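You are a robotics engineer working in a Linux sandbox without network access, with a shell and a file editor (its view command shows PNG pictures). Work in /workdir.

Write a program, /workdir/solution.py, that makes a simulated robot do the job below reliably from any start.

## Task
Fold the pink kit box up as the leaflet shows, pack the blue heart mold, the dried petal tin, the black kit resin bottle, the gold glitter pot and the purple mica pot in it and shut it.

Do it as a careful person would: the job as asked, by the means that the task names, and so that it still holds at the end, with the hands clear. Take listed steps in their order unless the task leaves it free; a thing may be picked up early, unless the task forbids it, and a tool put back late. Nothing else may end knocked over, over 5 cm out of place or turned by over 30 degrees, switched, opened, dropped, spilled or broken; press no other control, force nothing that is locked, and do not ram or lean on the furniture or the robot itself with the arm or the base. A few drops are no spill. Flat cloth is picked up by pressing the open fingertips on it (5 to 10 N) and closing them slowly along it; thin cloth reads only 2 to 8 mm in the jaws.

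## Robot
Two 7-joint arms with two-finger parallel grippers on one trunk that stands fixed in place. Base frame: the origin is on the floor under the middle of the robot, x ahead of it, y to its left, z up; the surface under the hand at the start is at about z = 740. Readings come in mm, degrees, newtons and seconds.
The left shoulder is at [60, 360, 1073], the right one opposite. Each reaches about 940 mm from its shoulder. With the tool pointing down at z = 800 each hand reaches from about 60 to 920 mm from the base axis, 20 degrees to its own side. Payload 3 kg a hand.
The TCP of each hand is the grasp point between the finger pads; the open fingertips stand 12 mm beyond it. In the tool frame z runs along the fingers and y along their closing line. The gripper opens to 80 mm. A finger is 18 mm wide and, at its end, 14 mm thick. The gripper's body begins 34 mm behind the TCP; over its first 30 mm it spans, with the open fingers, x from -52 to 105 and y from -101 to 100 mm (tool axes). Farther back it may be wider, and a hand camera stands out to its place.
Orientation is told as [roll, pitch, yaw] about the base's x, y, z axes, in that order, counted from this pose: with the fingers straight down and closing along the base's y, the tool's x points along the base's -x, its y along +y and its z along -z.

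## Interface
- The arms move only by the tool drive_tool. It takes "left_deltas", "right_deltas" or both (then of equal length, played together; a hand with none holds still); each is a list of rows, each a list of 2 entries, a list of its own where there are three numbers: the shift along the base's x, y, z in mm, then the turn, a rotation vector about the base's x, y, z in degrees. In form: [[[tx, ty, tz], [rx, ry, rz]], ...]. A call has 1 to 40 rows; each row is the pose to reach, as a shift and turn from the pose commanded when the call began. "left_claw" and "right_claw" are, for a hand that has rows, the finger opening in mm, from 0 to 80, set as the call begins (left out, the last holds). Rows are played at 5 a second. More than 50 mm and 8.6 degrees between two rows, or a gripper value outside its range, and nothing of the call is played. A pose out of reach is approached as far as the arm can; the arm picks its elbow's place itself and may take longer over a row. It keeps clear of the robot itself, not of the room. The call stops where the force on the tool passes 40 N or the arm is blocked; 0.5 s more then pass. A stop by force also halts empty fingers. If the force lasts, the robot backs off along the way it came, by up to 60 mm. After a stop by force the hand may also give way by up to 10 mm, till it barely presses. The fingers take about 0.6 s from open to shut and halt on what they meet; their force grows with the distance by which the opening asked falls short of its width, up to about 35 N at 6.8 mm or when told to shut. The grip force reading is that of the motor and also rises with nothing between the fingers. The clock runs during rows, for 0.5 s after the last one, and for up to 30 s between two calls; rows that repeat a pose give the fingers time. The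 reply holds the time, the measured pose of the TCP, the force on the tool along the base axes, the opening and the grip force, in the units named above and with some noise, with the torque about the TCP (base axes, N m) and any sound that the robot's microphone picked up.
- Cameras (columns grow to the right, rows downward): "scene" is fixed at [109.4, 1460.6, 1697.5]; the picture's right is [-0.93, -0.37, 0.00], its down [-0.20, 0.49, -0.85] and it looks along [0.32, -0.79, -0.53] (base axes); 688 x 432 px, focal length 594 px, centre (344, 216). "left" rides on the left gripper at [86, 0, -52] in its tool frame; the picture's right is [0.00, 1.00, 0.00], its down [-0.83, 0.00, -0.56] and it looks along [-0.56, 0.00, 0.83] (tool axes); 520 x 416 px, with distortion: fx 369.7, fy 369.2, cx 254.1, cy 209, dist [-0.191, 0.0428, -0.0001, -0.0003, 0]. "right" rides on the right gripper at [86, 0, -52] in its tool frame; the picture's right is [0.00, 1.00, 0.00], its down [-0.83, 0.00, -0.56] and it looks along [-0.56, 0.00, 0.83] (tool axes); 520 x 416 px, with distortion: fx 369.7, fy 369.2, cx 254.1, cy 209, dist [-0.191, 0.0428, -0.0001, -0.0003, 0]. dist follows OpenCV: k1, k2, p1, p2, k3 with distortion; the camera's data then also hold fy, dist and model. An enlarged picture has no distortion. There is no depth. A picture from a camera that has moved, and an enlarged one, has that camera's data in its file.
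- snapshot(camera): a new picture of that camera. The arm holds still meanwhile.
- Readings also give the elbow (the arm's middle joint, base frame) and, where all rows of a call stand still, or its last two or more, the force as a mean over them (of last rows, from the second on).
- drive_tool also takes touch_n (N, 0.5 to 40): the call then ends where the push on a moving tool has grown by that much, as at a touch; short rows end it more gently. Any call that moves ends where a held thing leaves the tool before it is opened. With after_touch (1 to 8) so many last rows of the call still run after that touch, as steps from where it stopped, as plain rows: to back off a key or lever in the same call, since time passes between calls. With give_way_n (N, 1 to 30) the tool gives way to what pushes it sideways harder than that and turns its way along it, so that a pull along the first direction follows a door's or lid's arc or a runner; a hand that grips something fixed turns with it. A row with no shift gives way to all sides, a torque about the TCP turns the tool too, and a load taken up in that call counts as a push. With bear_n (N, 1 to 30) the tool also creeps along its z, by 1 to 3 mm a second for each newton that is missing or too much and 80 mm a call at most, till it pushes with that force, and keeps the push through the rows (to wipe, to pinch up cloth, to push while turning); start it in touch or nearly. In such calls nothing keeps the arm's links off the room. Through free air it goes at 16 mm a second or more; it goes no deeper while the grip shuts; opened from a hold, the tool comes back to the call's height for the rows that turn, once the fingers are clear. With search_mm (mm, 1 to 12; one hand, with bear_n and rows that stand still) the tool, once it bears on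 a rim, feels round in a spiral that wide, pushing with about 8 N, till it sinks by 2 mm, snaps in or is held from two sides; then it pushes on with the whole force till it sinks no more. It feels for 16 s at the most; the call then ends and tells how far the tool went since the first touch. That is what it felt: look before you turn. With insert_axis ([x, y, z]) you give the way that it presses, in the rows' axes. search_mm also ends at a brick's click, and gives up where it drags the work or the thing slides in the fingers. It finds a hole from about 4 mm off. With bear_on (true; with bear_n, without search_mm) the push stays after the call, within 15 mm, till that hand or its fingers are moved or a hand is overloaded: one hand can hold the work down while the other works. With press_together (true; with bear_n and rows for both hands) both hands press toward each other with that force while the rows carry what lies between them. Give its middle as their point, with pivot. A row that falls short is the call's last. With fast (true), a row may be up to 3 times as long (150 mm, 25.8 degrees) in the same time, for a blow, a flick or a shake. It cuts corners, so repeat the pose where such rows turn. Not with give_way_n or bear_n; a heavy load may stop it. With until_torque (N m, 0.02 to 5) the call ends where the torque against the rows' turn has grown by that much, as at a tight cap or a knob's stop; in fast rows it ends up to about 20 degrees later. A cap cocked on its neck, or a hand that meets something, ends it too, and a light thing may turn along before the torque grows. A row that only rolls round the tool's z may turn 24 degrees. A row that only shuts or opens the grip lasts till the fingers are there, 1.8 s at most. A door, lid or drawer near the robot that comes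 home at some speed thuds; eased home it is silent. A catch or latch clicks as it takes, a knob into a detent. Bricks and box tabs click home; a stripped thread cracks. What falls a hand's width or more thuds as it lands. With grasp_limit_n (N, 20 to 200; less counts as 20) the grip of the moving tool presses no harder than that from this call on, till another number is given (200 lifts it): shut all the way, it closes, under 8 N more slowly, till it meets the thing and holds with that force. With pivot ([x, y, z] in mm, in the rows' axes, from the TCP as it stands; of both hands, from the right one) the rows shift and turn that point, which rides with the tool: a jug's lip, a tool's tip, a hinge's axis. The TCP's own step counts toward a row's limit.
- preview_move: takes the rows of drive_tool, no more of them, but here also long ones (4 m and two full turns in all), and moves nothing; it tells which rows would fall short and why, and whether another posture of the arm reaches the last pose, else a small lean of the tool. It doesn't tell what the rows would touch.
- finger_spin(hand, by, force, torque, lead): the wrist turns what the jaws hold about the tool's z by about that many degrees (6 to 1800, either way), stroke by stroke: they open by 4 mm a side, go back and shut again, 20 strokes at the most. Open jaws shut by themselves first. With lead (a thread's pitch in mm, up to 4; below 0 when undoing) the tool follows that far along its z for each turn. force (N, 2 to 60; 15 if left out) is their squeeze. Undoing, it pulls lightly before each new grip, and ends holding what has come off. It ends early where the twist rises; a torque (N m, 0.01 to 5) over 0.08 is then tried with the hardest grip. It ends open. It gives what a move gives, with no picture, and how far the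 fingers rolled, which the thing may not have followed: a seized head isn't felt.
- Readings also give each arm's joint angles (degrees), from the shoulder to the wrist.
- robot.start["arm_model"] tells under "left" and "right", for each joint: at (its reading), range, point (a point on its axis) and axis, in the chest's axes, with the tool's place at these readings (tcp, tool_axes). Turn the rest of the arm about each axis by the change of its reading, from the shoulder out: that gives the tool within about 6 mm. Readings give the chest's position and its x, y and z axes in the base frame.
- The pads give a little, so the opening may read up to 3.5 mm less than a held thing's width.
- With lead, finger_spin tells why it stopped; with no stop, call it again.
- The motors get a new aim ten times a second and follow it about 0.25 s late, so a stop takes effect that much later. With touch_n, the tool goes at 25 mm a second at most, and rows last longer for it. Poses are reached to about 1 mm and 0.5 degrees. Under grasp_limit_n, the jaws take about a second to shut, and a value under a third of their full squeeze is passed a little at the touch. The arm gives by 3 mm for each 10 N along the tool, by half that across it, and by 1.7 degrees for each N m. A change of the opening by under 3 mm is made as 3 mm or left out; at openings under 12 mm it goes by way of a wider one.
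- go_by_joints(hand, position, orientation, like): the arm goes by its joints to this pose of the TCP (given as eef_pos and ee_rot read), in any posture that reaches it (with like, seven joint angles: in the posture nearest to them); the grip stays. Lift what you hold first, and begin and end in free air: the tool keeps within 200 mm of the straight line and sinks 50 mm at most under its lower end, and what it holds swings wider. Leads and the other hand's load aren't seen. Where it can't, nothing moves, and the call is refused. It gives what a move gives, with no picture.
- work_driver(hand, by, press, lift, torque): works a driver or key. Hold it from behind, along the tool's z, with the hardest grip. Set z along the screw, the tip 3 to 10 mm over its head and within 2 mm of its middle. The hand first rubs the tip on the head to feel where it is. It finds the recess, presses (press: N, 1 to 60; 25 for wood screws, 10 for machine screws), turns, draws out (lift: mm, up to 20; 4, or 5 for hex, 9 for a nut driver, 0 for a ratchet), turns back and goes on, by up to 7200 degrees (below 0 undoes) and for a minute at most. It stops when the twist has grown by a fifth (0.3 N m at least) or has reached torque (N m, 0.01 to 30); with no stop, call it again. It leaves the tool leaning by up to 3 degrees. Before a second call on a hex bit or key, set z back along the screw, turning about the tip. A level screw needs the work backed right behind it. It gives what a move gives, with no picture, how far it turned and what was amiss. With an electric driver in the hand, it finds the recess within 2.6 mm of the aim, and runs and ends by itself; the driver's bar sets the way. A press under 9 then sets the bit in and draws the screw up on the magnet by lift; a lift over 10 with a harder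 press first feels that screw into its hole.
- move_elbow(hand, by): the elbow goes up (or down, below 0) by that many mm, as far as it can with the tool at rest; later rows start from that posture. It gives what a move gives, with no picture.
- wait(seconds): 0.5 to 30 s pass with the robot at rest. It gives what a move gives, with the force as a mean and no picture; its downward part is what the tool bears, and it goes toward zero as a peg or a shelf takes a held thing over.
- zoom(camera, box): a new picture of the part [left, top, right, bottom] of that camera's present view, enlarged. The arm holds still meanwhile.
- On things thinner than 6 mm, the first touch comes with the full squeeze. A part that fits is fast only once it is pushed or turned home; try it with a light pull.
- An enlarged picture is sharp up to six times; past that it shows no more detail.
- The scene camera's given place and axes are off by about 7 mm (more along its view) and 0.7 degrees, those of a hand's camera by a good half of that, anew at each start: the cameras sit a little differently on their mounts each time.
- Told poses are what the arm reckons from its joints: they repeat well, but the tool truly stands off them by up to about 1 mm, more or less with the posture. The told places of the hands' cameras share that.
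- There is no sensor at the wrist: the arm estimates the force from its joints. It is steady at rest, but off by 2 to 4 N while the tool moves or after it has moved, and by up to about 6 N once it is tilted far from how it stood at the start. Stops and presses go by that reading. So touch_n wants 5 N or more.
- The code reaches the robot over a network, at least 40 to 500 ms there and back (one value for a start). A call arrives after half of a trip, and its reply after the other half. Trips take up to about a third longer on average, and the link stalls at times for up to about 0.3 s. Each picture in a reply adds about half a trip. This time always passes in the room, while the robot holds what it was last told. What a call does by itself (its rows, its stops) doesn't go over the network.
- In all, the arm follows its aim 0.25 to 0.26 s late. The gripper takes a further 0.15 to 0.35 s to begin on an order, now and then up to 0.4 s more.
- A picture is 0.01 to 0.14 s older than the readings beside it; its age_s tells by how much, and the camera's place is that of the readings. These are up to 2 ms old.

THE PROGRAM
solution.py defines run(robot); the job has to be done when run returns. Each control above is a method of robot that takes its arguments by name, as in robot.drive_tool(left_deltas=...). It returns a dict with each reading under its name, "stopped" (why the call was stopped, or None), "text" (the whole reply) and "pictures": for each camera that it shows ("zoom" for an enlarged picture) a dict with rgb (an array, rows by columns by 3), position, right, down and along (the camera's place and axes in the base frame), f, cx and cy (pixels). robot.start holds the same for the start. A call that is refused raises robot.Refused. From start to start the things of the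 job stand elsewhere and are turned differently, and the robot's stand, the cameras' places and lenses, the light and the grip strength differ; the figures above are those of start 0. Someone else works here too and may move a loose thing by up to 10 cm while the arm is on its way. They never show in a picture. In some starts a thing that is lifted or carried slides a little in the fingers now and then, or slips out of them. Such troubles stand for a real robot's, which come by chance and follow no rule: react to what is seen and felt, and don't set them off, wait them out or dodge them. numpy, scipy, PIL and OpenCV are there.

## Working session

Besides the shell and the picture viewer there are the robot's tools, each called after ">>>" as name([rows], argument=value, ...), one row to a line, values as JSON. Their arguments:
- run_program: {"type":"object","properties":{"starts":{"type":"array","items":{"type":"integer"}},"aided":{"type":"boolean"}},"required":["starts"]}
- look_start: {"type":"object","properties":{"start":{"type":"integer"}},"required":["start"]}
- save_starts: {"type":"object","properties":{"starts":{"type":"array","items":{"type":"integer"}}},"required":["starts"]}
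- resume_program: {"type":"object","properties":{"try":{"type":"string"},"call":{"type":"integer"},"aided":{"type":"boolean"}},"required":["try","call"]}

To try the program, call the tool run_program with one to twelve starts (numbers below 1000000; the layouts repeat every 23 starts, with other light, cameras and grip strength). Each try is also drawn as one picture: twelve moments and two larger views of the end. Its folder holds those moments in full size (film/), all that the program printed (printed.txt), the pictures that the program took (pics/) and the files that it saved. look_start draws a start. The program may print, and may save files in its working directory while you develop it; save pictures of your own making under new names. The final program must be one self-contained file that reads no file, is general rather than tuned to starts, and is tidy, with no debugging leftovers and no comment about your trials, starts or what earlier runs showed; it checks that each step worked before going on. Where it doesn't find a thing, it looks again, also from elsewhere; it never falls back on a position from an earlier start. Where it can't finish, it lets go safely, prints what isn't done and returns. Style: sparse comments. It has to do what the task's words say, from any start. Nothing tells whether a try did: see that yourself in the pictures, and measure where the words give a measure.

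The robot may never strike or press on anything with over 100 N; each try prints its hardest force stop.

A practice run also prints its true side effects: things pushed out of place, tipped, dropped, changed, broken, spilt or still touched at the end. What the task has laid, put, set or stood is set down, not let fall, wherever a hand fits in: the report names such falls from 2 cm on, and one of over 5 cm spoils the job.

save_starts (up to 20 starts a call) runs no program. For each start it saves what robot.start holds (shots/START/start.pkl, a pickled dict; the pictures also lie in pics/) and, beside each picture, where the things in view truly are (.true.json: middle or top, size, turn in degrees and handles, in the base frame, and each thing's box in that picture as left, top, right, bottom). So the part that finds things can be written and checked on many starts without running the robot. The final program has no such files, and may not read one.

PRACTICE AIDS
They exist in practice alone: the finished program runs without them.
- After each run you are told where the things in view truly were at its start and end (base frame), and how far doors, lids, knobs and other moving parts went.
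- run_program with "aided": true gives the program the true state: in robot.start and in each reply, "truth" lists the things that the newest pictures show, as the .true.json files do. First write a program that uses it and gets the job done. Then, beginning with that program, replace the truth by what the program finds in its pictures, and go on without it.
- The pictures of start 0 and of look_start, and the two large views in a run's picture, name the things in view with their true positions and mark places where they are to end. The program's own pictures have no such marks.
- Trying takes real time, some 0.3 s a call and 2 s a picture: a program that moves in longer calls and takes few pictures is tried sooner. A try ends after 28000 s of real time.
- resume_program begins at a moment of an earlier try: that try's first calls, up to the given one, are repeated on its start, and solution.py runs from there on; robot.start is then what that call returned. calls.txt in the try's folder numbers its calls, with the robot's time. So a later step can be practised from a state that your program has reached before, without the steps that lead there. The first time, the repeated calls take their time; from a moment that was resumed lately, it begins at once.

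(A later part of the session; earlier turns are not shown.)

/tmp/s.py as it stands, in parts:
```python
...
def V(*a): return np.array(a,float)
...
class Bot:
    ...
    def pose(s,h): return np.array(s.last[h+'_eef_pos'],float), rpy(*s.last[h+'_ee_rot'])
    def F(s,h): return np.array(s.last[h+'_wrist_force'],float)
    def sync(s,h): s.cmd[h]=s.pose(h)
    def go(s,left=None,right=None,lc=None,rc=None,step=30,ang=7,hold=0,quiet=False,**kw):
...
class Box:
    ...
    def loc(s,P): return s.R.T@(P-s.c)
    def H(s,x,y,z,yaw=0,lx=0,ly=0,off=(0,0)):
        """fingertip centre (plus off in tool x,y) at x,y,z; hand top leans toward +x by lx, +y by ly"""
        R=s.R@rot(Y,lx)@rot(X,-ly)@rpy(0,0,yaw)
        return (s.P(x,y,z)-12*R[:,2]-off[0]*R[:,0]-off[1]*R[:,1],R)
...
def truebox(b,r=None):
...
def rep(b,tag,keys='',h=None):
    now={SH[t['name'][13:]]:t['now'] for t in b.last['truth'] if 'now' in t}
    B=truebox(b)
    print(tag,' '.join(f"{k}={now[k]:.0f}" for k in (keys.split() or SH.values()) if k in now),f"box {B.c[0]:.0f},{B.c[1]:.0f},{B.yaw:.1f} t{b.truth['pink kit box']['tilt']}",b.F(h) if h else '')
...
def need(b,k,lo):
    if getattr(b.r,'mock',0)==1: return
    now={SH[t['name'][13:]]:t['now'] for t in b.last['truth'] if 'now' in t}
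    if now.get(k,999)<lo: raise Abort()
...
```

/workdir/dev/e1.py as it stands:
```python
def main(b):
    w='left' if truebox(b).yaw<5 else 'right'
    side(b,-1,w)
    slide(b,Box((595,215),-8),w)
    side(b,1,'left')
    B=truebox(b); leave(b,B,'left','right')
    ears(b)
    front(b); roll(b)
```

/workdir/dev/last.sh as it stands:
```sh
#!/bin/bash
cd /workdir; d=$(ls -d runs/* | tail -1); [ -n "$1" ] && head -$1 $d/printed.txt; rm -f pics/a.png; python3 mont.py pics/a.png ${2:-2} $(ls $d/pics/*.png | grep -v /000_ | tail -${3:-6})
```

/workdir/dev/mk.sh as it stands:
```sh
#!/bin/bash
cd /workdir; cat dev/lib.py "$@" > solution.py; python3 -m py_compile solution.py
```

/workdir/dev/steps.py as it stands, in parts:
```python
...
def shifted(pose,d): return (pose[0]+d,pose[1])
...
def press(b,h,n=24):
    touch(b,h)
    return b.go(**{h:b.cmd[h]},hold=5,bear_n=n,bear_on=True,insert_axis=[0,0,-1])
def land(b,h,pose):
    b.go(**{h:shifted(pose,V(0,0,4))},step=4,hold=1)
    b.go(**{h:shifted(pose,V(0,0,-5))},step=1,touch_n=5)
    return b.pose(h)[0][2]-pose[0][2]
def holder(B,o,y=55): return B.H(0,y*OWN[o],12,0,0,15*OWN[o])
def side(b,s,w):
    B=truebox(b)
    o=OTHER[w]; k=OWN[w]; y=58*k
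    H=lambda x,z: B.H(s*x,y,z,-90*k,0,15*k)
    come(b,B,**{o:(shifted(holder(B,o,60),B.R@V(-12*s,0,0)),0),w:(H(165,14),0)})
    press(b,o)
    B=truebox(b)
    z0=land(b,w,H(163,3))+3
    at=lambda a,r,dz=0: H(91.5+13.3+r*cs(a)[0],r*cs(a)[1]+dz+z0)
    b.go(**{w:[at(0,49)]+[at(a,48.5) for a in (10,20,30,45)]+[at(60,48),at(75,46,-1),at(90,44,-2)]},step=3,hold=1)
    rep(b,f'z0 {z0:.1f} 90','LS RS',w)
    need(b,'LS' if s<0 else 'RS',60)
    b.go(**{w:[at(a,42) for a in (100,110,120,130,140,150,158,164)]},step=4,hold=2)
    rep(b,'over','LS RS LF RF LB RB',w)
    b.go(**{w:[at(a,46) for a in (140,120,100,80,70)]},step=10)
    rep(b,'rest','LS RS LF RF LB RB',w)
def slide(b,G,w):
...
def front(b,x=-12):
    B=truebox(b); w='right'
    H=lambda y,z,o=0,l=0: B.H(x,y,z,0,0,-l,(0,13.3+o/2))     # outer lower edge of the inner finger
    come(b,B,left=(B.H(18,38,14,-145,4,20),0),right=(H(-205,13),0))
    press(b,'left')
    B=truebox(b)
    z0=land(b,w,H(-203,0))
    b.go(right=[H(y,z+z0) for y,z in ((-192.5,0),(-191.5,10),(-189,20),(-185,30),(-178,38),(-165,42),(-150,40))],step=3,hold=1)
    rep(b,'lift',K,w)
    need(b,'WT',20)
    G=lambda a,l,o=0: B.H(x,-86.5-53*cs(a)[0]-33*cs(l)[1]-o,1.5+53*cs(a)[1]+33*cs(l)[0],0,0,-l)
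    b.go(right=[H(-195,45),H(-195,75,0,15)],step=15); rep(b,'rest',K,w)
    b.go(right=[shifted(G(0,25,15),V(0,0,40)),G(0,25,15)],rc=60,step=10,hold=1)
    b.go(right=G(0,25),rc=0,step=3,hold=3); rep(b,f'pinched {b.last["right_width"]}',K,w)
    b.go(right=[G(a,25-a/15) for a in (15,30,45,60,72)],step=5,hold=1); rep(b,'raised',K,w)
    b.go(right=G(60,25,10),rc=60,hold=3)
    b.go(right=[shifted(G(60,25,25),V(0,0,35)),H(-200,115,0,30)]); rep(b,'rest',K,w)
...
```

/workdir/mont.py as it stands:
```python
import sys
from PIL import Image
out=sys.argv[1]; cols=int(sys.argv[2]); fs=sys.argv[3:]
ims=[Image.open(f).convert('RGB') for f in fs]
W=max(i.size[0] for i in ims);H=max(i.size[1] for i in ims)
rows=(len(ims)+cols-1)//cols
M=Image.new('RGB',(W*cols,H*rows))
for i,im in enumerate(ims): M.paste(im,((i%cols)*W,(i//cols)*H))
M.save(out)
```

>>> run_program(starts=[5], aided=true)

```text
start 5: the program ran to its end; ended at 50 s after 33 calls; force stops 1, the hardest at 40 N; side effects: none; picture: runs/025_start5/film.png
truly, at the start (base frame, mm): pink kit box middle [640.0, 183.0, 741.0], turned -6.0 degrees; blue heart mold middle [793.0, -162.0, 757.0], turned -76.0 degrees; pink kit box inside top [640.0, 184.0, 743.0], turned -6.0 degrees; dried petal tin middle [671.0, -206.0, 757.0], turned -68.0 degrees; black kit resin bottle middle [760.0, -84.0, 758.0], turned -67.0 degrees; gold glitter pot middle [675.0, -114.0, 759.0], turned -61.0 degrees; purple mica pot middle [597.0, -148.0, 759.0], turned -79.0 degrees; pink kit box left side middle [522.0, 196.0, 741.0], turned to 0.0 degrees (shut 90.0, open 0.0); pink kit box left front ear middle [510.0, 84.0, 741.0], turned to -0.0 degrees (shut 90.0, open 0.0); pink kit box left back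 ear middle [535.0, 307.0, 741.0], turned to 0.0 degrees (shut 90.0, open 0.0); pink kit box front wall middle [627.0, 70.0, 741.0], turned to -0.0 degrees (shut 90.0, open 0.0); pink kit box wall top middle [624.0, 40.0, 741.0], turned to -0.0 degrees (shut 90.0, open 0.0); pink kit box back wall middle [652.0, 295.0, 741.0], turned to -0.0 degrees (shut 90.0, open 0.0); pink kit box inner wall middle [621.0, 11.0, 741.0], turned to -0.0 degrees (shut 90.0, open 0.0); pink kit box right side middle [757.0, 170.0, 741.0], turned to 0.0 degrees (shut 90.0, open 0.0); pink kit box right front ear middle [745.0, 58.0, 741.0], turned to -0.0 degrees (shut 90.0, open 0.0)
truly, at the end (base frame, mm): pink kit box middle [640.0, 183.0, 742.0], turned -6.0 degrees; blue heart mold middle [793.0, -162.0, 757.0], turned -76.0 degrees; pink kit box inside top [641.0, 184.0, 743.0], turned -6.0 degrees; dried petal tin middle [671.0, -206.0, 757.0], turned -68.0 degrees; black kit resin bottle middle [760.0, -84.0, 758.0], turned -67.0 degrees; gold glitter pot middle [675.0, -114.0, 759.0], turned -61.0 degrees; purple mica pot middle [597.0, -148.0, 759.0], turned -79.0 degrees; pink kit box left back ear middle [535.0, 307.0, 742.0], turned to 0.0 degrees (shut 90.0, open 0.0); pink kit box left side middle [523.0, 195.0, 742.0], turned to -0.0 degrees (shut 90.0, open 0.0); pink kit box back wall middle [653.0, 295.0, 742.0], turned to -0.0 degrees (shut 90.0, open 0.0); pink kit box left lid wing middle [558.0, 418.0, 742.0], turned to 0.0 degrees (shut 90.0, open 0.0); pink kit box left front ear middle [511.0, 84.0, 741.0], turned to 0.0 degrees (shut 90.0, open 0.0); pink kit box lid middle [664.0, 403.0, 741.0], turned to 0.0 degrees (shut 90.0, open 0.0); pink kit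 box front wall middle [628.0, 70.0, 742.0], turned to 0.0 degrees (shut 90.0, open 0.0); pink kit box wall top middle [625.0, 40.0, 742.0], turned to 0.0 degrees (shut 90.0, open 0.0); pink kit box inner wall middle [622.0, 11.0, 741.0], turned to 0.0 degrees (shut 90.0, open 0.0)
truly, parts that move: pink kit box left side turns from 90 (shut) to 0 (open) degrees: 0 at the start, 0 to 0 on the way, -0 at the end; pink kit box left front ear turns from 90 (shut) to 0 (open) degrees: -0 at the start, -0 to -0 on the way, 0 at the end; pink kit box left back ear turns from 90 (shut) to 0 (open) degrees: 0 at the start, 0 to 0 on the way, 0 at the end; pink kit box front wall turns from 90 (shut) to 0 (open) degrees: -0 at the start, -0 to -0 on the way, 0 at the end; pink kit box wall top turns from 90 (shut) to 0 (open) degrees: -0 at the start, -0 to -0 on the way, 0 at the end; pink kit box back wall turns from 90 (shut) to 0 (open) degrees: -0 at the start, -0 to -0 on the way, -0 at the end; pink kit box inner wall turns from 90 (shut) to 0 (open) degrees: -0 at the start, -0 to -0 on the way, 0 at the end; pink kit box right side turns from 90 (shut) to 0 (open) degrees: 0 at the start, 0 to 0 on the way, 0 at the end
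-163 58 15 [-0.1  0.1  2.4] [-0.2  0.3 -0.2] 0.0 stopped in row 8 (left hand): the force on the tool changed by as much [3.4, 24.9, 10.5, 143.4, 45.7, 14.7, -127.8]
-163 58 0 [ 0.7 -0.   0.3] [-0.3 -0.8 -1. ] 0.0 stopped in row 10 (left hand): the force on the tool changed by as muc [27.7, 25.4, -9.5, 145.4, 23.6, 10.2, -100.4]
-159 58 15 [-0.7  0.2  2.6] [ 0.8 -1.3 -1.6] 0.0 stopped in row 7 (left hand): the force on the tool changed by as much [0.0, 25.3, 13.3, 143.4, 42.1, 13.8, -125.2]
-168 58 15 [ 0.3 -0.6  2.6] [-0.3 -1.2 -0.4] 0.0 stopped in row 8 (left hand): the force on the tool changed by as much [-0.9, 24.8, 14.4, 144.6, 42.7, 13.1, -126.1]
-174 58 15 [0.1 0.5 2.6] [ 0.2 -0.4 -1.2] 0.0 stopped in row 8 (left hand): the force on the tool changed by as much [-2.7, 24.5, 16.2, 145.7, 44.5, 12.4, -127.6]
-182 58 15 [-0.1 -0.4  2.9] [ 0.4 -0.9 -0.5] 0.0 stopped in row 6 (left hand): the force on the tool changed by as much [-2.8, 24.0, 16.8, 147.0, 44.7, 11.6, -127.4]
-190 58 15 [-0.3  0.2 -4.4] [-0.3 -0.1 -0.6] 0.0 None [-4.4, 25.1, 18.6, 147.7, 46.0, 9.9, -129.5]
   !! stopped in row 6 (left hand): the force on the tool passed its limit at 40 N (the readings are from after the stop); the commanded pose is now the measured one
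-163 20 15 [0.1 0.3 2.4] [ 0.5 -0.1 -0.5] 0.3 stopped in row 6 (left hand): the force on the tool passed its limit a [2.1, 25.8, 16.2, 143.6, 41.4, 11.7, -120.6]
-163 100 15 [-0.2 -0.3  2.8] [ 0.3 -1.1 -1. ] 0.0 stopped in row 7 (left hand): the force on the tool changed by as much [-6.5, 24.9, 13.8, 144.1, 39.1, 14.8, -128.2]
-163 58 15 [0.3 0.1 2.5] [-0.1 -1.1 -1. ] 0.0 stopped in row 7 (left hand): the force on the tool changed by as much [-3.3, 25.4, 16.2, 144.2, 39.7, 12.8, -123.7]
```

```bash
cd /workdir; dev/last.sh "" 2 2
```

```text
(no output)
```

View /workdir/pics/a.png

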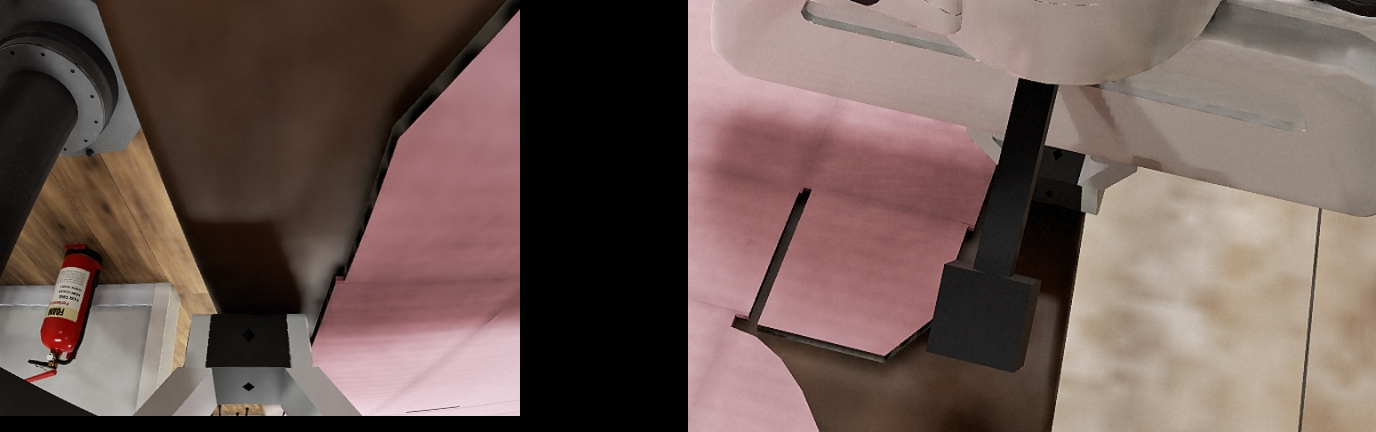

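```bash
cd /workdir; python3 - <<'E'
s=open('dev/steps.py').read()
s=s.replace('''    b.go(**{h:shifted(pose,V(0,0,-5))},step=1,touch_n=5)
    return b.pose(h)[0][2]-pose[0][2]''','''    try: b.go(**{h:shifted(pose,V(0,0,-5))},step=1,touch_n=5)
    except Abort: b.sync(h)
    return b.pose(h)[0][2]-pose[0][2]+.2''')
s=s.replace('''    press(b,o)
    B=truebox(b)
    z0=land(b,w,H(163,3))+3
''','''    z0=land(b,w,H(163,3))+3
    press(b,o)
    B=truebox(b)
''')
s=s.replace('''    press(b,'left')
    B=truebox(b)
    z0=land(b,w,H(-203,0))
''','''    z0=land(b,w,H(-203,0))
    press(b,'left')
    B=truebox(b)
''')
open('dev/steps.py','w').write(s)
E
dev/mk.sh dev/steps.py dev/e1.py
```

```text
(no output)
```

>>> run_program(starts=[5], aided=true)

```text
start 5: the program ran to its end; ended at 19 s after 6 calls; force stops 0; side effects: kit box is still touched; picture: runs/026_start5/film.png
truly, at the start (base frame, mm): pink kit box middle [640.0, 183.0, 741.0], turned -6.0 degrees; blue heart mold middle [793.0, -162.0, 757.0], turned -76.0 degrees; pink kit box inside top [640.0, 184.0, 743.0], turned -6.0 degrees; dried petal tin middle [671.0, -206.0, 757.0], turned -68.0 degrees; black kit resin bottle middle [760.0, -84.0, 758.0], turned -67.0 degrees; gold glitter pot middle [675.0, -114.0, 759.0], turned -61.0 degrees; purple mica pot middle [597.0, -148.0, 759.0], turned -79.0 degrees; pink kit box left side middle [522.0, 196.0, 741.0], turned to 0.0 degrees (shut 90.0, open 0.0); pink kit box left front ear middle [510.0, 84.0, 741.0], turned to -0.0 degrees (shut 90.0, open 0.0); pink kit box left back ear middle [535.0, 307.0, 741.0], turned to 0.0 degrees (shut 90.0, open 0.0); pink kit box front wall middle [627.0, 70.0, 741.0],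 turned to -0.0 degrees (shut 90.0, open 0.0); pink kit box wall top middle [624.0, 40.0, 741.0], turned to -0.0 degrees (shut 90.0, open 0.0); pink kit box back wall middle [652.0, 295.0, 741.0], turned to -0.0 degrees (shut 90.0, open 0.0); pink kit box inner wall middle [621.0, 11.0, 741.0], turned to -0.0 degrees (shut 90.0, open 0.0); pink kit box right side middle [757.0, 170.0, 741.0], turned to 0.0 degrees (shut 90.0, open 0.0); pink kit box right front ear middle [745.0, 58.0, 741.0], turned to -0.0 degrees (shut 90.0, open 0.0)
truly, at the end (base frame, mm): pink kit box middle [644.0, 184.0, 741.0], turned -7.0 degrees; blue heart mold middle [793.0, -162.0, 757.0], turned -76.0 degrees; pink kit box inside top [644.0, 186.0, 743.0], turned -7.0 degrees; black kit resin bottle middle [760.0, -84.0, 758.0], turned -67.0 degrees; gold glitter pot middle [675.0, -114.0, 759.0], turned -61.0 degrees; pink kit box front wall middle [630.0, 72.0, 742.0], turned to 0.9 degrees (shut 90.0, open 0.0); pink kit box left back ear middle [541.0, 310.0, 742.0], turned to -0.0 degrees (shut 90.0, open 0.0); pink kit box left side middle [527.0, 199.0, 742.0], turned to 0.4 degrees (shut 90.0, open 0.0); pink kit box wall top middle [626.0, 42.0, 742.0], turned to 0.0 degrees (shut 90.0, open 0.0); pink kit box inner wall middle [623.0, 13.0, 743.0], turned to 0.0 degrees (shut 90.0, open 0.0); pink kit box right front ear middle [747.0, 58.0, 742.0], turned to 1.3 degrees (shut 90.0, open 0.0); pink kit box right side middle [761.0, 169.0, 742.0], turned to 0.0 degrees (shut 90.0, open 0.0); pink kit box back wall middle [658.0, 297.0, 741.0], turned to -0.0 degrees (shut 90.0, open 0.0); pink kit box left front ear middle [513.0, 87.0, 742.0], turned to 0.4 degrees (shut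 90.0, open 0.0); pink kit box left lid wing middle [565.0, 420.0, 742.0], turned to 0.0 degrees (shut 90.0, open 0.0); pink kit box lid middle [672.0, 404.0, 741.0], turned to -0.0 degrees (shut 90.0, open 0.0)
truly, parts that move: pink kit box left side turns from 90 (shut) to 0 (open) degrees: 0 at the start, 0 to 0.4 on the way, 0.4 at the end; pink kit box left front ear turns from 90 (shut) to 0 (open) degrees: -0 at the start, -0 to 0.4 on the way, 0.4 at the end; pink kit box left back ear turns from 90 (shut) to 0 (open) degrees: 0 at the start, 0 to 0 on the way, -0 at the end; pink kit box front wall turns from 90 (shut) to 0 (open) degrees: -0 at the start, -0 to 0.9 on the way, 0.9 at the end; pink kit box wall top turns from 90 (shut) to 0 (open) degrees: -0 at the start, -0 to -0 on the way, 0 at the end; pink kit box back wall turns from 90 (shut) to 0 (open) degrees: -0 at the start, -0 to -0 on the way, -0 at the end; pink kit box inner wall turns from 90 (shut) to 0 (open) degrees: -0 at the start, -0 to -0 on the way, 0 at the end; pink kit box right side turns from 90 (shut) to 0 (open) degrees: 0 at the start, 0 to 0 on the way, 0 at the end
z0 2.8 90 LS=0 RS=0 box 644,184,-7.1 t0 [ 0.4 -0.7 -1.1]
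abort l:[542.5 254.7 797.2] [  0. -15. -96.] F[ 0.4 -0.7 -1.1] w0.0 r:[648.5 120.5 755.6] [14.9 -0.6 -6. ] F[-2.5 -2.5 23.3] w0.0
```

```bash
cd /workdir; dev/last.sh "" 3 6
```

```text
Traceback (most recent call last):
  File "/workdir/mont.py", line 5, in <module>
    W=max(i.size[0] for i in ims);H=max(i.size[1] for i in ims)
ValueError: max() iterable argument is empty
```

View /workdir/pics/a.png

```text
The path /workdir/pics/a.png does not exist. Please provide a valid path.
```

```bash
cd /workdir; cat runs/026_start5/calls.txt; cat > dev/p2.py <<'E'
def main(b):
    B=truebox(b); w='left'; p,R=b.cmd[w]; d=B.R@X
    print(B.loc(p+12*R[:,2]))
    for i in (4,5,6,7,8,9,10,12,14):
        b.go(left=(p+d*i,R),step=2,hold=1)
        t=b.truth['pink kit box']
        print(i,B.R.T@(b.pose(w)[0]-p),B.R.T@b.F(w),B.R.T@b.F('right'),t['centre'],t['yaw'],B.loc(b.pose('right')[0]))
    for z in (1,2,3,4,6):
        b.go(left=(p+d*14+V(0,0,z),R),step=2,hold=1); rep(b,z,'LS',w)
E
dev/mk.sh dev/steps.py dev/p2.py
```

```text
1 5.0 s drive_tool
2 6.3 s drive_tool
3 8.4 s drive_tool
4 9.9 s drive_tool
5 11.7 s drive_tool
6 19.0 s drive_tool
```

>>> resume_program(try="026_start5", call=5, aided=true)

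```text
start 5: the program ran to its end; ended at 26 s after 14 calls; force stops 0; side effects: kit box is still touched; kit box left side is still touched; picture: runs/027_start5/film.png
truly, at the start (base frame, mm): pink kit box middle [640.0, 183.0, 741.0], turned -6.0 degrees; blue heart mold middle [793.0, -162.0, 757.0], turned -76.0 degrees; pink kit box inside top [640.0, 184.0, 743.0], turned -6.0 degrees; dried petal tin middle [671.0, -206.0, 757.0], turned -68.0 degrees; black kit resin bottle middle [760.0, -84.0, 758.0], turned -67.0 degrees; gold glitter pot middle [675.0, -114.0, 759.0], turned -61.0 degrees; purple mica pot middle [597.0, -148.0, 759.0], turned -79.0 degrees; pink kit box left side middle [522.0, 196.0, 741.0], turned to 0.0 degrees (shut 90.0, open 0.0); pink kit box left front ear middle [510.0, 84.0, 741.0], turned to -0.0 degrees (shut 90.0, open 0.0); pink kit box left back ear middle [535.0, 307.0, 741.0], turned to 0.0 degrees (shut 90.0, open 0.0); pink kit box front wall middle [627.0, 70.0, 741.0], turned to -0.0 degrees (shut 90.0, open 0.0); pink kit box wall top middle [624.0, 40.0, 741.0], turned to -0.0 degrees (shut 90.0, open 0.0); pink kit box back wall middle [652.0, 295.0, 741.0], turned to -0.0 degrees (shut 90.0, open 0.0); pink kit box inner wall middle [621.0, 11.0, 741.0], turned to -0.0 degrees (shut 90.0, open 0.0); pink kit box right side middle [757.0, 170.0, 741.0], turned to 0.0 degrees (shut 90.0, open 0.0); pink kit box right front ear middle [745.0, 58.0, 741.0], turned to -0.0 degrees (shut 90.0, open 0.0)
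truly, at the end (base frame, mm): pink kit box middle [645.0, 183.0, 741.0], turned -7.0 degrees; blue heart mold middle [793.0, -162.0, 757.0], turned -76.0 degrees; pink kit box inside top [645.0, 185.0, 743.0], turned -7.0 degrees; black kit resin bottle middle [760.0, -84.0, 758.0], turned -67.0 degrees; gold glitter pot middle [675.0, -114.0, 759.0], turned -61.0 degrees; purple mica pot middle [597.0, -148.0, 759.0], turned -79.0 degrees; pink kit box front wall middle [631.0, 71.0, 741.0], turned to 0.0 degrees (shut 90.0, open 0.0); pink kit box left back ear middle [541.0, 309.0, 744.0], turned to 0.0 degrees (shut 90.0, open 0.0); pink kit box left side middle [528.0, 198.0, 744.0], turned to 5.5 degrees (shut 90.0, open 0.0); pink kit box wall top middle [627.0, 41.0, 742.0], turned to -0.0 degrees (shut 90.0, open 0.0); pink kit box inner wall middle [624.0, 12.0, 742.0], turned to -0.0 degrees (shut 90.0, open 0.0); pink kit box right front ear middle [748.0, 57.0, 742.0], turned to 0.0 degrees (shut 90.0, open 0.0); pink kit box right side middle [762.0, 169.0, 741.0], turned to 0.0 degrees (shut 90.0, open 0.0); pink kit box left front ear middle [514.0, 86.0, 744.0], turned to 0.0 degrees (shut 90.0, open 0.0); pink kit box back wall middle [659.0, 296.0, 742.0], turned to -0.0 degrees (shut 90.0, open 0.0); pink kit box left lid wing middle [565.0, 419.0, 742.0], turned to 0.0 degrees (shut 90.0, open 0.0)
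truly, parts that move: pink kit box left side turns from 90 (shut) to 0 (open) degrees: 0 at the start, 0 to 5.5 on the way, 5.5 at the end; pink kit box left front ear turns from 90 (shut) to 0 (open) degrees: -0 at the start, -0 to -0 on the way, 0 at the end; pink kit box left back ear turns from 90 (shut) to 0 (open) degrees: 0 at the start, 0 to 0 on the way, 0 at the end; pink kit box front wall turns from 90 (shut) to 0 (open) degrees: -0 at the start, -0 to -0 on the way, 0 at the end; pink kit box wall top turns from 90 (shut) to 0 (open) degrees: -0 at the start, -0 to -0 on the way, -0 at the end; pink kit box back wall turns from 90 (shut) to 0 (open) degrees: -0 at the start, -0 to -0 on the way, -0 at the end; pink kit box inner wall turns from 90 (shut) to 0 (open) degrees: -0 at the start, -0 to -0 on the way, -0 at the end; pink kit box right side turns from 90 (shut) to 0 (open) degrees: 0 at the start, 0 to 0 on the way, 0 at the end
[-163.9   57.8    2.9]
4 [4.1 0.2 0.1] [-0.8 -0.9 -0.7] [-7.5 -6.  23.7] [641.0, 183.0, 741.0] -6.0 [ 12.3 -62.2  15.5]
5 [5.2 0.2 0.4] [-0.2 -1.7 -1.1] [-7.4 -5.9 23.7] [641.0, 183.0, 741.0] -6.0 [ 12.4 -62.1  15.6]
6 [6.2 0.4 0. ] [ 0.3 -0.9 -1.3] [-7.4 -5.8 23.6] [641.0, 183.0, 741.0] -6.0 [ 12.4 -62.1  15.6]
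7 [ 6.6 -0.1  0.2] [-1.8  1.1 -1.8] [-7.1 -5.8 23.6] [641.0, 183.0, 741.0] -6.0 [ 12.5 -62.   15.6]
8 [7.1 0.2 0.1] [-3.8  0.1  0. ] [-6.3 -5.2 23.2] [641.0, 184.0, 741.0] -6.0 [ 12.5 -61.8  15.7]
9 [7.4 0.2 0.3] [-4.5  2.  -1.6] [-5.7 -5.  23.1] [641.0, 184.0, 741.0] -6.0 [ 12.7 -61.8  15.7]
10 [8.3 0.7 0.1] [-6.8  1.2  2.2] [-4.6 -4.4 22.5] [642.0, 184.0, 741.0] -7.0 [ 13.3 -61.8  15.6]
12 [10.1  1.2  0.1] [-7.9  3.2  0.2] [-4.1 -4.9 23.6] [643.0, 183.0, 741.0] -7.0 [ 14.2 -61.8  15.7]
14 [11.5  1.6  0.1] [-8.7  3.1 -0.2] [-2.1 -3.9 22.7] [644.0, 183.0, 741.0] -7.0 [ 15.  -61.8  15.8]
1 LS=0 box 644,183,-7.0 t0 [-8.1  3.9 -0.2]
2 LS=1 box 645,183,-7.0 t0 [-5.8  2.6 -1.7]
3 LS=2 box 645,183,-7.0 t0 [-5.7  3.2 -1.5]
4 LS=4 box 645,183,-7.0 t0 [-6.8  4.7 -1.2]
6 LS=6 box 645,183,-7.0 t0 [-5.6  3.1 -2.2]
```

```bash
cd /workdir; python3 - <<'E'
s=open('dev/steps.py').read()
s=s.replace("[at(0,49)]+[at(a,48.5) for a in (10,20,30,45)]+[at(60,48),at(75,46,-1),at(90,44,-2)]","[at(0,46.5)]*4+[at(a,46) for a in (2,5,10,20,30,45,60)]+[at(75,45,-1),at(90,43,-2)]")
s=s.replace("((-192.5,0),(-191.5,10),(-189,20),","((-191.5,0),(-191.5,0),(-191.5,0),(-191.5,0),(-191.5,2),(-191,10),(-189,20),")
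open('dev/steps.py','w').write(s)
E
dev/mk.sh dev/steps.py dev/e1.py
```

```text
(no output)
```

>>> run_program(starts=[5], aided=true)

```text
start 5: the program ran to its end; ended at 19 s after 6 calls; force stops 1, the hardest at 40 N; side effects: kit box is still touched; picture: runs/028_start5/film.png
truly, at the start (base frame, mm): pink kit box middle [640.0, 183.0, 741.0], turned -6.0 degrees; blue heart mold middle [793.0, -162.0, 757.0], turned -76.0 degrees; pink kit box inside top [640.0, 184.0, 743.0], turned -6.0 degrees; dried petal tin middle [671.0, -206.0, 757.0], turned -68.0 degrees; black kit resin bottle middle [760.0, -84.0, 758.0], turned -67.0 degrees; gold glitter pot middle [675.0, -114.0, 759.0], turned -61.0 degrees; purple mica pot middle [597.0, -148.0, 759.0], turned -79.0 degrees; pink kit box left side middle [522.0, 196.0, 741.0], turned to 0.0 degrees (shut 90.0, open 0.0); pink kit box left front ear middle [510.0, 84.0, 741.0], turned to -0.0 degrees (shut 90.0, open 0.0); pink kit box left back ear middle [535.0, 307.0, 741.0], turned to 0.0 degrees (shut 90.0, open 0.0); pink kit box front wall middle [627.0, 70.0, 741.0], turned to -0.0 degrees (shut 90.0, open 0.0); pink kit box wall top middle [624.0, 40.0, 741.0], turned to -0.0 degrees (shut 90.0, open 0.0); pink kit box back wall middle [652.0, 295.0, 741.0], turned to -0.0 degrees (shut 90.0, open 0.0); pink kit box inner wall middle [621.0, 11.0, 741.0], turned to -0.0 degrees (shut 90.0, open 0.0); pink kit box right side middle [757.0, 170.0, 741.0], turned to 0.0 degrees (shut 90.0, open 0.0); pink kit box right front ear middle [745.0, 58.0, 741.0], turned to -0.0 degrees (shut 90.0, open 0.0)
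truly, at the end (base frame, mm): pink kit box middle [646.0, 183.0, 741.0], turned -7.0 degrees; blue heart mold middle [793.0, -162.0, 757.0], turned -76.0 degrees; pink kit box inside top [646.0, 185.0, 743.0], turned -7.0 degrees; black kit resin bottle middle [760.0, -84.0, 758.0], turned -67.0 degrees; gold glitter pot middle [675.0, -114.0, 759.0], turned -61.0 degrees; pink kit box front wall middle [631.0, 71.0, 742.0], turned to 1.0 degrees (shut 90.0, open 0.0); pink kit box left back ear middle [545.0, 310.0, 752.0], turned to 0.0 degrees (shut 90.0, open 0.0); pink kit box left side middle [531.0, 198.0, 752.0], turned to 22.2 degrees (shut 90.0, open 0.0); pink kit box wall top middle [627.0, 41.0, 742.0], turned to -0.0 degrees (shut 90.0, open 0.0); pink kit box inner wall middle [623.0, 12.0, 743.0], turned to -0.0 degrees (shut 90.0, open 0.0); pink kit box right front ear middle [748.0, 56.0, 742.0], turned to 1.0 degrees (shut 90.0, open 0.0); pink kit box right side middle [763.0, 168.0, 742.0], turned to 0.0 degrees (shut 90.0, open 0.0); pink kit box back wall middle [660.0, 295.0, 742.0], turned to 0.0 degrees (shut 90.0, open 0.0); pink kit box left front ear middle [516.0, 87.0, 751.0], turned to 0.0 degrees (shut 90.0, open 0.0); pink kit box left lid wing middle [568.0, 420.0, 742.0], turned to 0.0 degrees (shut 90.0, open 0.0); pink kit box lid middle [674.0, 403.0, 742.0], turned to -0.0 degrees (shut 90.0, open 0.0)
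truly, parts that move: pink kit box left side turns from 90 (shut) to 0 (open) degrees: 0 at the start, 0 to 22.2 on the way, 22.2 at the end; pink kit box left front ear turns from 90 (shut) to 0 (open) degrees: -0 at the start, -0 to -0 on the way, 0 at the end; pink kit box left back ear turns from 90 (shut) to 0 (open) degrees: 0 at the start, 0 to 0 on the way, 0 at the end; pink kit box front wall turns from 90 (shut) to 0 (open) degrees: -0 at the start, -0 to 1 on the way, 1 at the end; pink kit box wall top turns from 90 (shut) to 0 (open) degrees: -0 at the start, -0 to -0 on the way, -0 at the end; pink kit box back wall turns from 90 (shut) to 0 (open) degrees: -0 at the start, -0 to -0 on the way, 0 at the end; pink kit box inner wall turns from 90 (shut) to 0 (open) degrees: -0 at the start, -0 to -0 on the way, -0 at the end; pink kit box right side turns from 90 (shut) to 0 (open) degrees: 0 at the start, 0 to 0 on the way, 0 at the end
   !! stopped in row 7 (left hand): the force on the tool passed its limit at 40 N (the readings are from after the stop); the commanded pose is now the measured one
z0 2.7 90 LS=22 RS=0 box 646,183,-7.3 t0 [-1.5 -0.3 -0.9]
abort l:[542.6 255.4 795.7] [  0.1 -15.  -96. ] F[-1.5 -0.3 -0.9] w0.0 r:[649.7 119.5 755.6] [14.9 -0.7 -6.1] F[-1.9 -3.8 24.8] w0.0
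```

```bash
cd /workdir; dev/last.sh "" 3 6
```

```text
Traceback (most recent call last):
  File "/workdir/mont.py", line 5, in <module>
    W=max(i.size[0] for i in ims);H=max(i.size[1] for i in ims)
ValueError: max() iterable argument is empty
```

View /workdir/pics/a.png

```text
The path /workdir/pics/a.png does not exist. Please provide a valid path.
```

```bash
cd /workdir; python3 - <<'E'
s=open('dev/steps.py').read()
a=s.index("    at=lambda a,r,dz=0: H(91.5+13.3"); c=s.index("    rep(b,'rest','LS RS LF RF LB RB',w)")
s=s[:a]+'''    at=lambda pts: [H(91.5+13.3+x,z+z0) for x,z in pts]
    b.go(**{w:at([(46.5,0)]*4+[(46.3,2),(45.5,8),(42.5,16),(37,23),(27,29),(12,33),(-4,34)])},step=3,hold=1)
    rep(b,f'z0 {z0:.1f} 90','LS RS',w)
    need(b,'LS' if s<0 else 'RS',60)
    b.go(**{w:at([(-25,36),(-45,32),(-56,26),(-61,20),(-61,17)])},step=5,hold=2)
    rep(b,'over','LS RS LF RF LB RB',w)
    b.go(**{w:at([(-55,35),(-35,55),(0,60),(15,60)])},step=12)
'''+s[c:]
open('dev/steps.py','w').write(s)
E
dev/mk.sh dev/steps.py dev/e1.py;  python3 dev/mock.py 0 1 5 19
```

```text
(no output)
```

>>> run_program(starts=[5], aided=true)

```text
start 5: the program ran to its end; ended at 20 s after 6 calls; force stops 0; side effects: kit box is still touched; picture: runs/029_start5/film.png
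truly, at the start (base frame, mm): pink kit box middle [640.0, 183.0, 741.0], turned -6.0 degrees; blue heart mold middle [793.0, -162.0, 757.0], turned -76.0 degrees; pink kit box inside top [640.0, 184.0, 743.0], turned -6.0 degrees; dried petal tin middle [671.0, -206.0, 757.0], turned -68.0 degrees; black kit resin bottle middle [760.0, -84.0, 758.0], turned -67.0 degrees; gold glitter pot middle [675.0, -114.0, 759.0], turned -61.0 degrees; purple mica pot middle [597.0, -148.0, 759.0], turned -79.0 degrees; pink kit box left side middle [522.0, 196.0, 741.0], turned to 0.0 degrees (shut 90.0, open 0.0); pink kit box left front ear middle [510.0, 84.0, 741.0], turned to -0.0 degrees (shut 90.0, open 0.0); pink kit box left back ear middle [535.0, 307.0, 741.0], turned to 0.0 degrees (shut 90.0, open 0.0); pink kit box front wall middle [627.0, 70.0, 741.0], turned to -0.0 degrees (shut 90.0, open 0.0); pink kit box wall top middle [624.0, 40.0, 741.0], turned to -0.0 degrees (shut 90.0, open 0.0); pink kit box back wall middle [652.0, 295.0, 741.0], turned to -0.0 degrees (shut 90.0, open 0.0); pink kit box inner wall middle [621.0, 11.0, 741.0], turned to -0.0 degrees (shut 90.0, open 0.0); pink kit box right side middle [757.0, 170.0, 741.0], turned to 0.0 degrees (shut 90.0, open 0.0); pink kit box right front ear middle [745.0, 58.0, 741.0], turned to -0.0 degrees (shut 90.0, open 0.0)
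truly, at the end (base frame, mm): pink kit box middle [649.0, 182.0, 741.0], turned -8.0 degrees; blue heart mold middle [793.0, -162.0, 757.0], turned -76.0 degrees; pink kit box inside top [650.0, 184.0, 743.0], turned -8.0 degrees; black kit resin bottle middle [760.0, -84.0, 758.0], turned -67.0 degrees; gold glitter pot middle [675.0, -114.0, 759.0], turned -61.0 degrees; pink kit box front wall middle [633.0, 70.0, 742.0], turned to 0.8 degrees (shut 90.0, open 0.0); pink kit box left back ear middle [550.0, 310.0, 746.0], turned to 0.0 degrees (shut 90.0, open 0.0); pink kit box left side middle [533.0, 199.0, 746.0], turned to 10.3 degrees (shut 90.0, open 0.0); pink kit box wall top middle [628.0, 40.0, 742.0], turned to -0.0 degrees (shut 90.0, open 0.0); pink kit box inner wall middle [624.0, 11.0, 743.0], turned to -0.0 degrees (shut 90.0, open 0.0); pink kit box right front ear middle [750.0, 53.0, 742.0], turned to 0.8 degrees (shut 90.0, open 0.0); pink kit box right side middle [766.0, 164.0, 742.0], turned to 0.0 degrees (shut 90.0, open 0.0); pink kit box back wall middle [666.0, 294.0, 741.0], turned to 0.0 degrees (shut 90.0, open 0.0); pink kit box left front ear middle [517.0, 88.0, 746.0], turned to 0.0 degrees (shut 90.0, open 0.0); pink kit box left lid wing middle [576.0, 420.0, 742.0], turned to 0.0 degrees (shut 90.0, open 0.0); pink kit box lid middle [682.0, 401.0, 742.0], turned to -0.0 degrees (shut 90.0, open 0.0)
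truly, parts that move: pink kit box left side turns from 90 (shut) to 0 (open) degrees: 0 at the start, 0 to 10.3 on the way, 10.3 at the end; pink kit box left front ear turns from 90 (shut) to 0 (open) degrees: -0 at the start, -0 to -0 on the way, 0 at the end; pink kit box left back ear turns from 90 (shut) to 0 (open) degrees: 0 at the start, 0 to 0 on the way, 0 at the end; pink kit box front wall turns from 90 (shut) to 0 (open) degrees: -0 at the start, -0 to 0.8 on the way, 0.8 at the end; pink kit box wall top turns from 90 (shut) to 0 (open) degrees: -0 at the start, -0 to -0 on the way, -0 at the end; pink kit box back wall turns from 90 (shut) to 0 (open) degrees: -0 at the start, -0 to -0 on the way, 0 at the end; pink kit box inner wall turns from 90 (shut) to 0 (open) degrees: -0 at the start, -0 to -0 on the way, -0 at the end; pink kit box right side turns from 90 (shut) to 0 (open) degrees: 0 at the start, 0 to 0 on the way, 0 at the end
z0 2.8 90 LS=10 RS=0 box 649,182,-8.3 t0 [-1.7 -0.8 -1. ]
abort l:[546.3 254.4 788.4] [  0. -15. -96.] F[-1.7 -0.8 -1. ] w0.0 r:[651.4 118.6 755.7] [15.  -0.9 -6.1] F[ 2.1 -3.1 23.5] w0.0
```

```bash
cd /workdir; python3 - <<'E'
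s=open('dev/steps.py').read()
s=s.replace('''    b.go(**{w:at([(46.5,0)]*4+[(46.3,2),(45.5,8),(42.5,16),(37,23),(27,29),(12,33),(-4,34)])},step=3,hold=1)
''','''    b.go(**{w:at([(47,0)]*4+[(47,2),(46.3,8),(44.3,16),(41,23),(37,29)])},step=4)
    rep(b,'pass1','LS RS',w)
    b.go(**{w:at([(60,22),(60,6)])},step=10,hold=1)
    rep(b,'rest1','LS RS',w)
    b.go(**{w:at([(56,2),(44,2),(44,2),(43,6),(40,13),(33,20),(20,26),(8,30),(-4,32)])},step=4,hold=1)
''')
open('dev/steps.py','w').write(s)
E
dev/mk.sh dev/steps.py dev/e1.py
```

```text
(no output)
```

>>> run_program(starts=[5], aided=true)

```text
start 5: the program ran to its end; ended at 200 s after 81 calls; force stops 0; side effects: none; picture: runs/030_start5/film.png
truly, at the start (base frame, mm): pink kit box middle [640.0, 183.0, 741.0], turned -6.0 degrees; blue heart mold middle [793.0, -162.0, 757.0], turned -76.0 degrees; pink kit box inside top [640.0, 184.0, 743.0], turned -6.0 degrees; dried petal tin middle [671.0, -206.0, 757.0], turned -68.0 degrees; black kit resin bottle middle [760.0, -84.0, 758.0], turned -67.0 degrees; gold glitter pot middle [675.0, -114.0, 759.0], turned -61.0 degrees; purple mica pot middle [597.0, -148.0, 759.0], turned -79.0 degrees; pink kit box left side middle [522.0, 196.0, 741.0], turned to 0.0 degrees (shut 90.0, open 0.0); pink kit box left front ear middle [510.0, 84.0, 741.0], turned to -0.0 degrees (shut 90.0, open 0.0); pink kit box left back ear middle [535.0, 307.0, 741.0], turned to 0.0 degrees (shut 90.0, open 0.0); pink kit box front wall middle [627.0, 70.0, 741.0], turned to -0.0 degrees (shut 90.0, open 0.0); pink kit box wall top middle [624.0, 40.0, 741.0], turned to -0.0 degrees (shut 90.0, open 0.0); pink kit box back wall middle [652.0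, 295.0, 741.0], turned to -0.0 degrees (shut 90.0, open 0.0); pink kit box inner wall middle [621.0, 11.0, 741.0], turned to -0.0 degrees (shut 90.0, open 0.0); pink kit box right side middle [757.0, 170.0, 741.0], turned to 0.0 degrees (shut 90.0, open 0.0); pink kit box right front ear middle [745.0, 58.0, 741.0], turned to -0.0 degrees (shut 90.0, open 0.0)
truly, at the end (base frame, mm): pink kit box middle [595.0, 238.0, 742.0], turned -5.0 degrees; blue heart mold middle [793.0, -162.0, 757.0], turned -76.0 degrees; pink kit box inside top [595.0, 240.0, 743.0], turned -5.0 degrees; black kit resin bottle middle [760.0, -84.0, 758.0], turned -67.0 degrees; gold glitter pot middle [675.0, -114.0, 759.0], turned -61.0 degrees; pink kit box inner wall middle [584.0, 106.0, 784.0], turned to 28.2 degrees (shut 90.0, open 0.0); pink kit box right back ear middle [675.0, 315.0, 776.0], turned to 91.4 degrees (shut 90.0, open 0.0); pink kit box left front ear middle [512.0, 152.0, 776.0], turned to 70.6 degrees (shut 90.0, open 0.0); pink kit box back wall middle [605.0, 351.0, 742.0], turned to -0.0 degrees (shut 90.0, open 0.0); pink kit box wall top middle [584.0, 99.0, 755.0], turned to 66.3 degrees (shut 90.0, open 0.0); pink kit box front wall middle [586.0, 126.0, 747.0], turned to 11.1 degrees (shut 90.0, open 0.0); pink kit box left back ear middle [528.0, 327.0, 777.0], turned to 90.5 degrees (shut 90.0, open 0.0); pink kit box right front ear middle [662.0, 139.0, 776.0], turned to 70.1 degrees (shut 90.0, open 0.0); pink kit box right side middle [695.0, 230.0, 767.0], turned to 70.1 degrees (shut 90.0, open 0.0); pink kit box lid middle [613.0, 459.0, 741.0], turned to 0.0 degrees (shut 90.0, open 0.0); pink kit box left side middle [494.0, 247.0, 766.0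], turned to 68.2 degrees (shut 90.0, open 0.0)
truly, parts that move: pink kit box left side turns from 90 (shut) to 0 (open) degrees: 0 at the start, 0 to 145.6 on the way, 68.2 at the end; pink kit box left front ear turns from 90 (shut) to 0 (open) degrees: -0 at the start, -24 to 129 on the way, 70.6 at the end; pink kit box left back ear turns from 90 (shut) to 0 (open) degrees: 0 at the start, -24 to 167.8 on the way, 90.5 at the end; pink kit box front wall turns from 90 (shut) to 0 (open) degrees: -0 at the start, -0.2 to 67.7 on the way, 11.1 at the end; pink kit box wall top turns from 90 (shut) to 0 (open) degrees: -0 at the start, -0 to 116.8 on the way, 66.3 at the end; pink kit box back wall turns from 90 (shut) to 0 (open) degrees: -0 at the start, -0.5 to 0.2 on the way, -0 at the end; pink kit box inner wall turns from 90 (shut) to 0 (open) degrees: -0 at the start, -7.3 to 53.4 on the way, 28.2 at the end; pink kit box right side turns from 90 (shut) to 0 (open) degrees: 0 at the start, 0 to 149.6 on the way, 70.1 at the end
 90 LS=73 RS=0 box 656,180,-10.8 t0 [-4.3  0.2  3.8]
over LS=146 RS=0 LF=-24 RF=1 LB=-24 box 659,181,-13.2 t0 [-8.9 -0.2  9.6]
rest LS=75 RS=0 LF=-9 RF=1 LB=-9 box 659,181,-13.2 t0 [ 0.4 -1.4 -1.5]
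2.4
slid LS=90 box 595,215,-8.0 t0 [-1.1 -1.5 -0.5]
pass1 LS=75 RS=35 box 594,218,-6.9 t0 [ 7.   1.6 -0.6]
rest1 LS=75 RS=12 box 594,218,-7.0 t0 [-0.2 -0.3 -1.3]
z0 2.9 90 LS=75 RS=87 box 593,218,-6.0 t0 [ 3.7 -3.8  6.5]
over LS=75 RS=150 LF=-9 RF=-37 RB=-36 box 589,220,-3.8 t0 [ 7.4 -3.2 11.6]
rest LS=75 RS=79 LF=-9 RF=-18 RB=-18 box 589,220,-3.4 t0 [-0.6 -1.4 -0.5]
ear end LS=75 RS=82 LF=-9 RF=-17 RB=168 box 584,216,-0.9 t0 [ 0.3 -2.  -0.3]
ear rest LS=75 RS=75 LF=-9 RF=-17 RB=92 box 584,216,-0.8 t0 [-0.6 -0.1 -0.7]
ear end LS=81 RS=78 LF=-8 RF=-15 LB=168 box 595,213,-4.9 t0 [-0.6 -1.3 -0.8]
ear rest LS=68 RS=78 LF=-8 RF=-15 LB=91 box 595,213,-4.8 t0 [-0.1 -1.3 -1.7]
   ?? clearance 114 row 2/17 planner 115 reach 713 ['come:182', 'ear:230', 'ears:241']
ear end RS=90 RF=129 LB=91 RB=92 box 592,210,-5.0 t0 [ 1.6 -1.  -0.7]
ear rest LS=68 RS=73 RF=70 LB=91 RB=92 box 592,210,-5.0 t0 [-0.8 -0.9 -0.9]
ear end LS=87 LF=129 LB=91 RB=92 box 593,210,-5.0 t0 [-1.8 -1.9 -0.2]
ear rest LS=70 RS=73 LF=71 LB=91 RB=92 box 593,210,-5.0 t0 [-1.2 -0.9 -1.6]
lift FW=-0 WT=64 IW=15 RS=73 LF=70 RF=70 box 594,213,-5.0 t0 [-0.6 -4.8  3.7]
rest FW=0 WT=30 IW=3 LS=70 RS=73 LF=70 box 594,213,-5.1 t0 [-0.5 -0.9 -1.4]
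pinched 2.4 FW=1 WT=51 IW=12 RS=73 LF=70 RF=70 box 594,213,-5.0 t0 [-2.7 -3.   1.1]
raised FW=68 WT=11 IW=-7 RS=70 LF=80 RF=80 box 594,213,-5.0 t0 [-2.1 -6.2 -1.9]
rest FW=31 WT=25 IW=-0 LS=68 RS=70 RF=70 box 594,213,-5.1 t0 [-2.2 -0.9 -1.2]
at (-100, 54, 45) FW=21 WT=71 IW=53 RS=70 LF=84 RF=84 box 594,213,-5.0 t0 [-0.8 -4.   1.1]
at (-88, 56, 50) FW=33 WT=77 IW=53 RS=70 LF=104 RF=105 box 594,213,-5.0 t0 [-2.3 -5.5  1.1]
at (-88, 45, 45) FW=22 WT=94 IW=51 RS=70 LF=98 RF=98 box 594,213,-5.0 t0 [-0.8 -4.4  0.6]
at (-88, 42, 30) FW=19 WT=97 IW=47 RS=70 LF=94 RF=94 box 594,213,-5.0 t0 [-0.4 -4.1  0.6]
left off FW=10 WT=95 IW=46 LS=68 LF=86 RF=86 box 594,220,-4.7 t0 [-0.8 -2.8  1.9]
at (-88, 38, 15) FW=8 WT=98 IW=47 LS=68 LF=86 RF=86 box 594,221,-4.9 t0 [ 0.2 -3.2  2.1]
down FW=1 WT=113 IW=48 LS=68 LF=90 RF=90 box 594,221,-4.9 t0 [-0.9  0.   4.8]
pinch 0.0 FW=4 WT=117 IW=48 LS=68 LF=94 RF=94 box 593,219,-4.3 t0 [0.9 0.7 2.8]
open FW=0 WT=97 IW=37 LS=68 LF=75 RF=75 box 594,232,-4.3 t0 [ 0.1 -1.3  3. ]
free RS=70 LF=71 RF=70 LB=90 RB=91 FW=11 WT=66 IW=28 BW=-0 box 595,238,-4.7 t0
```

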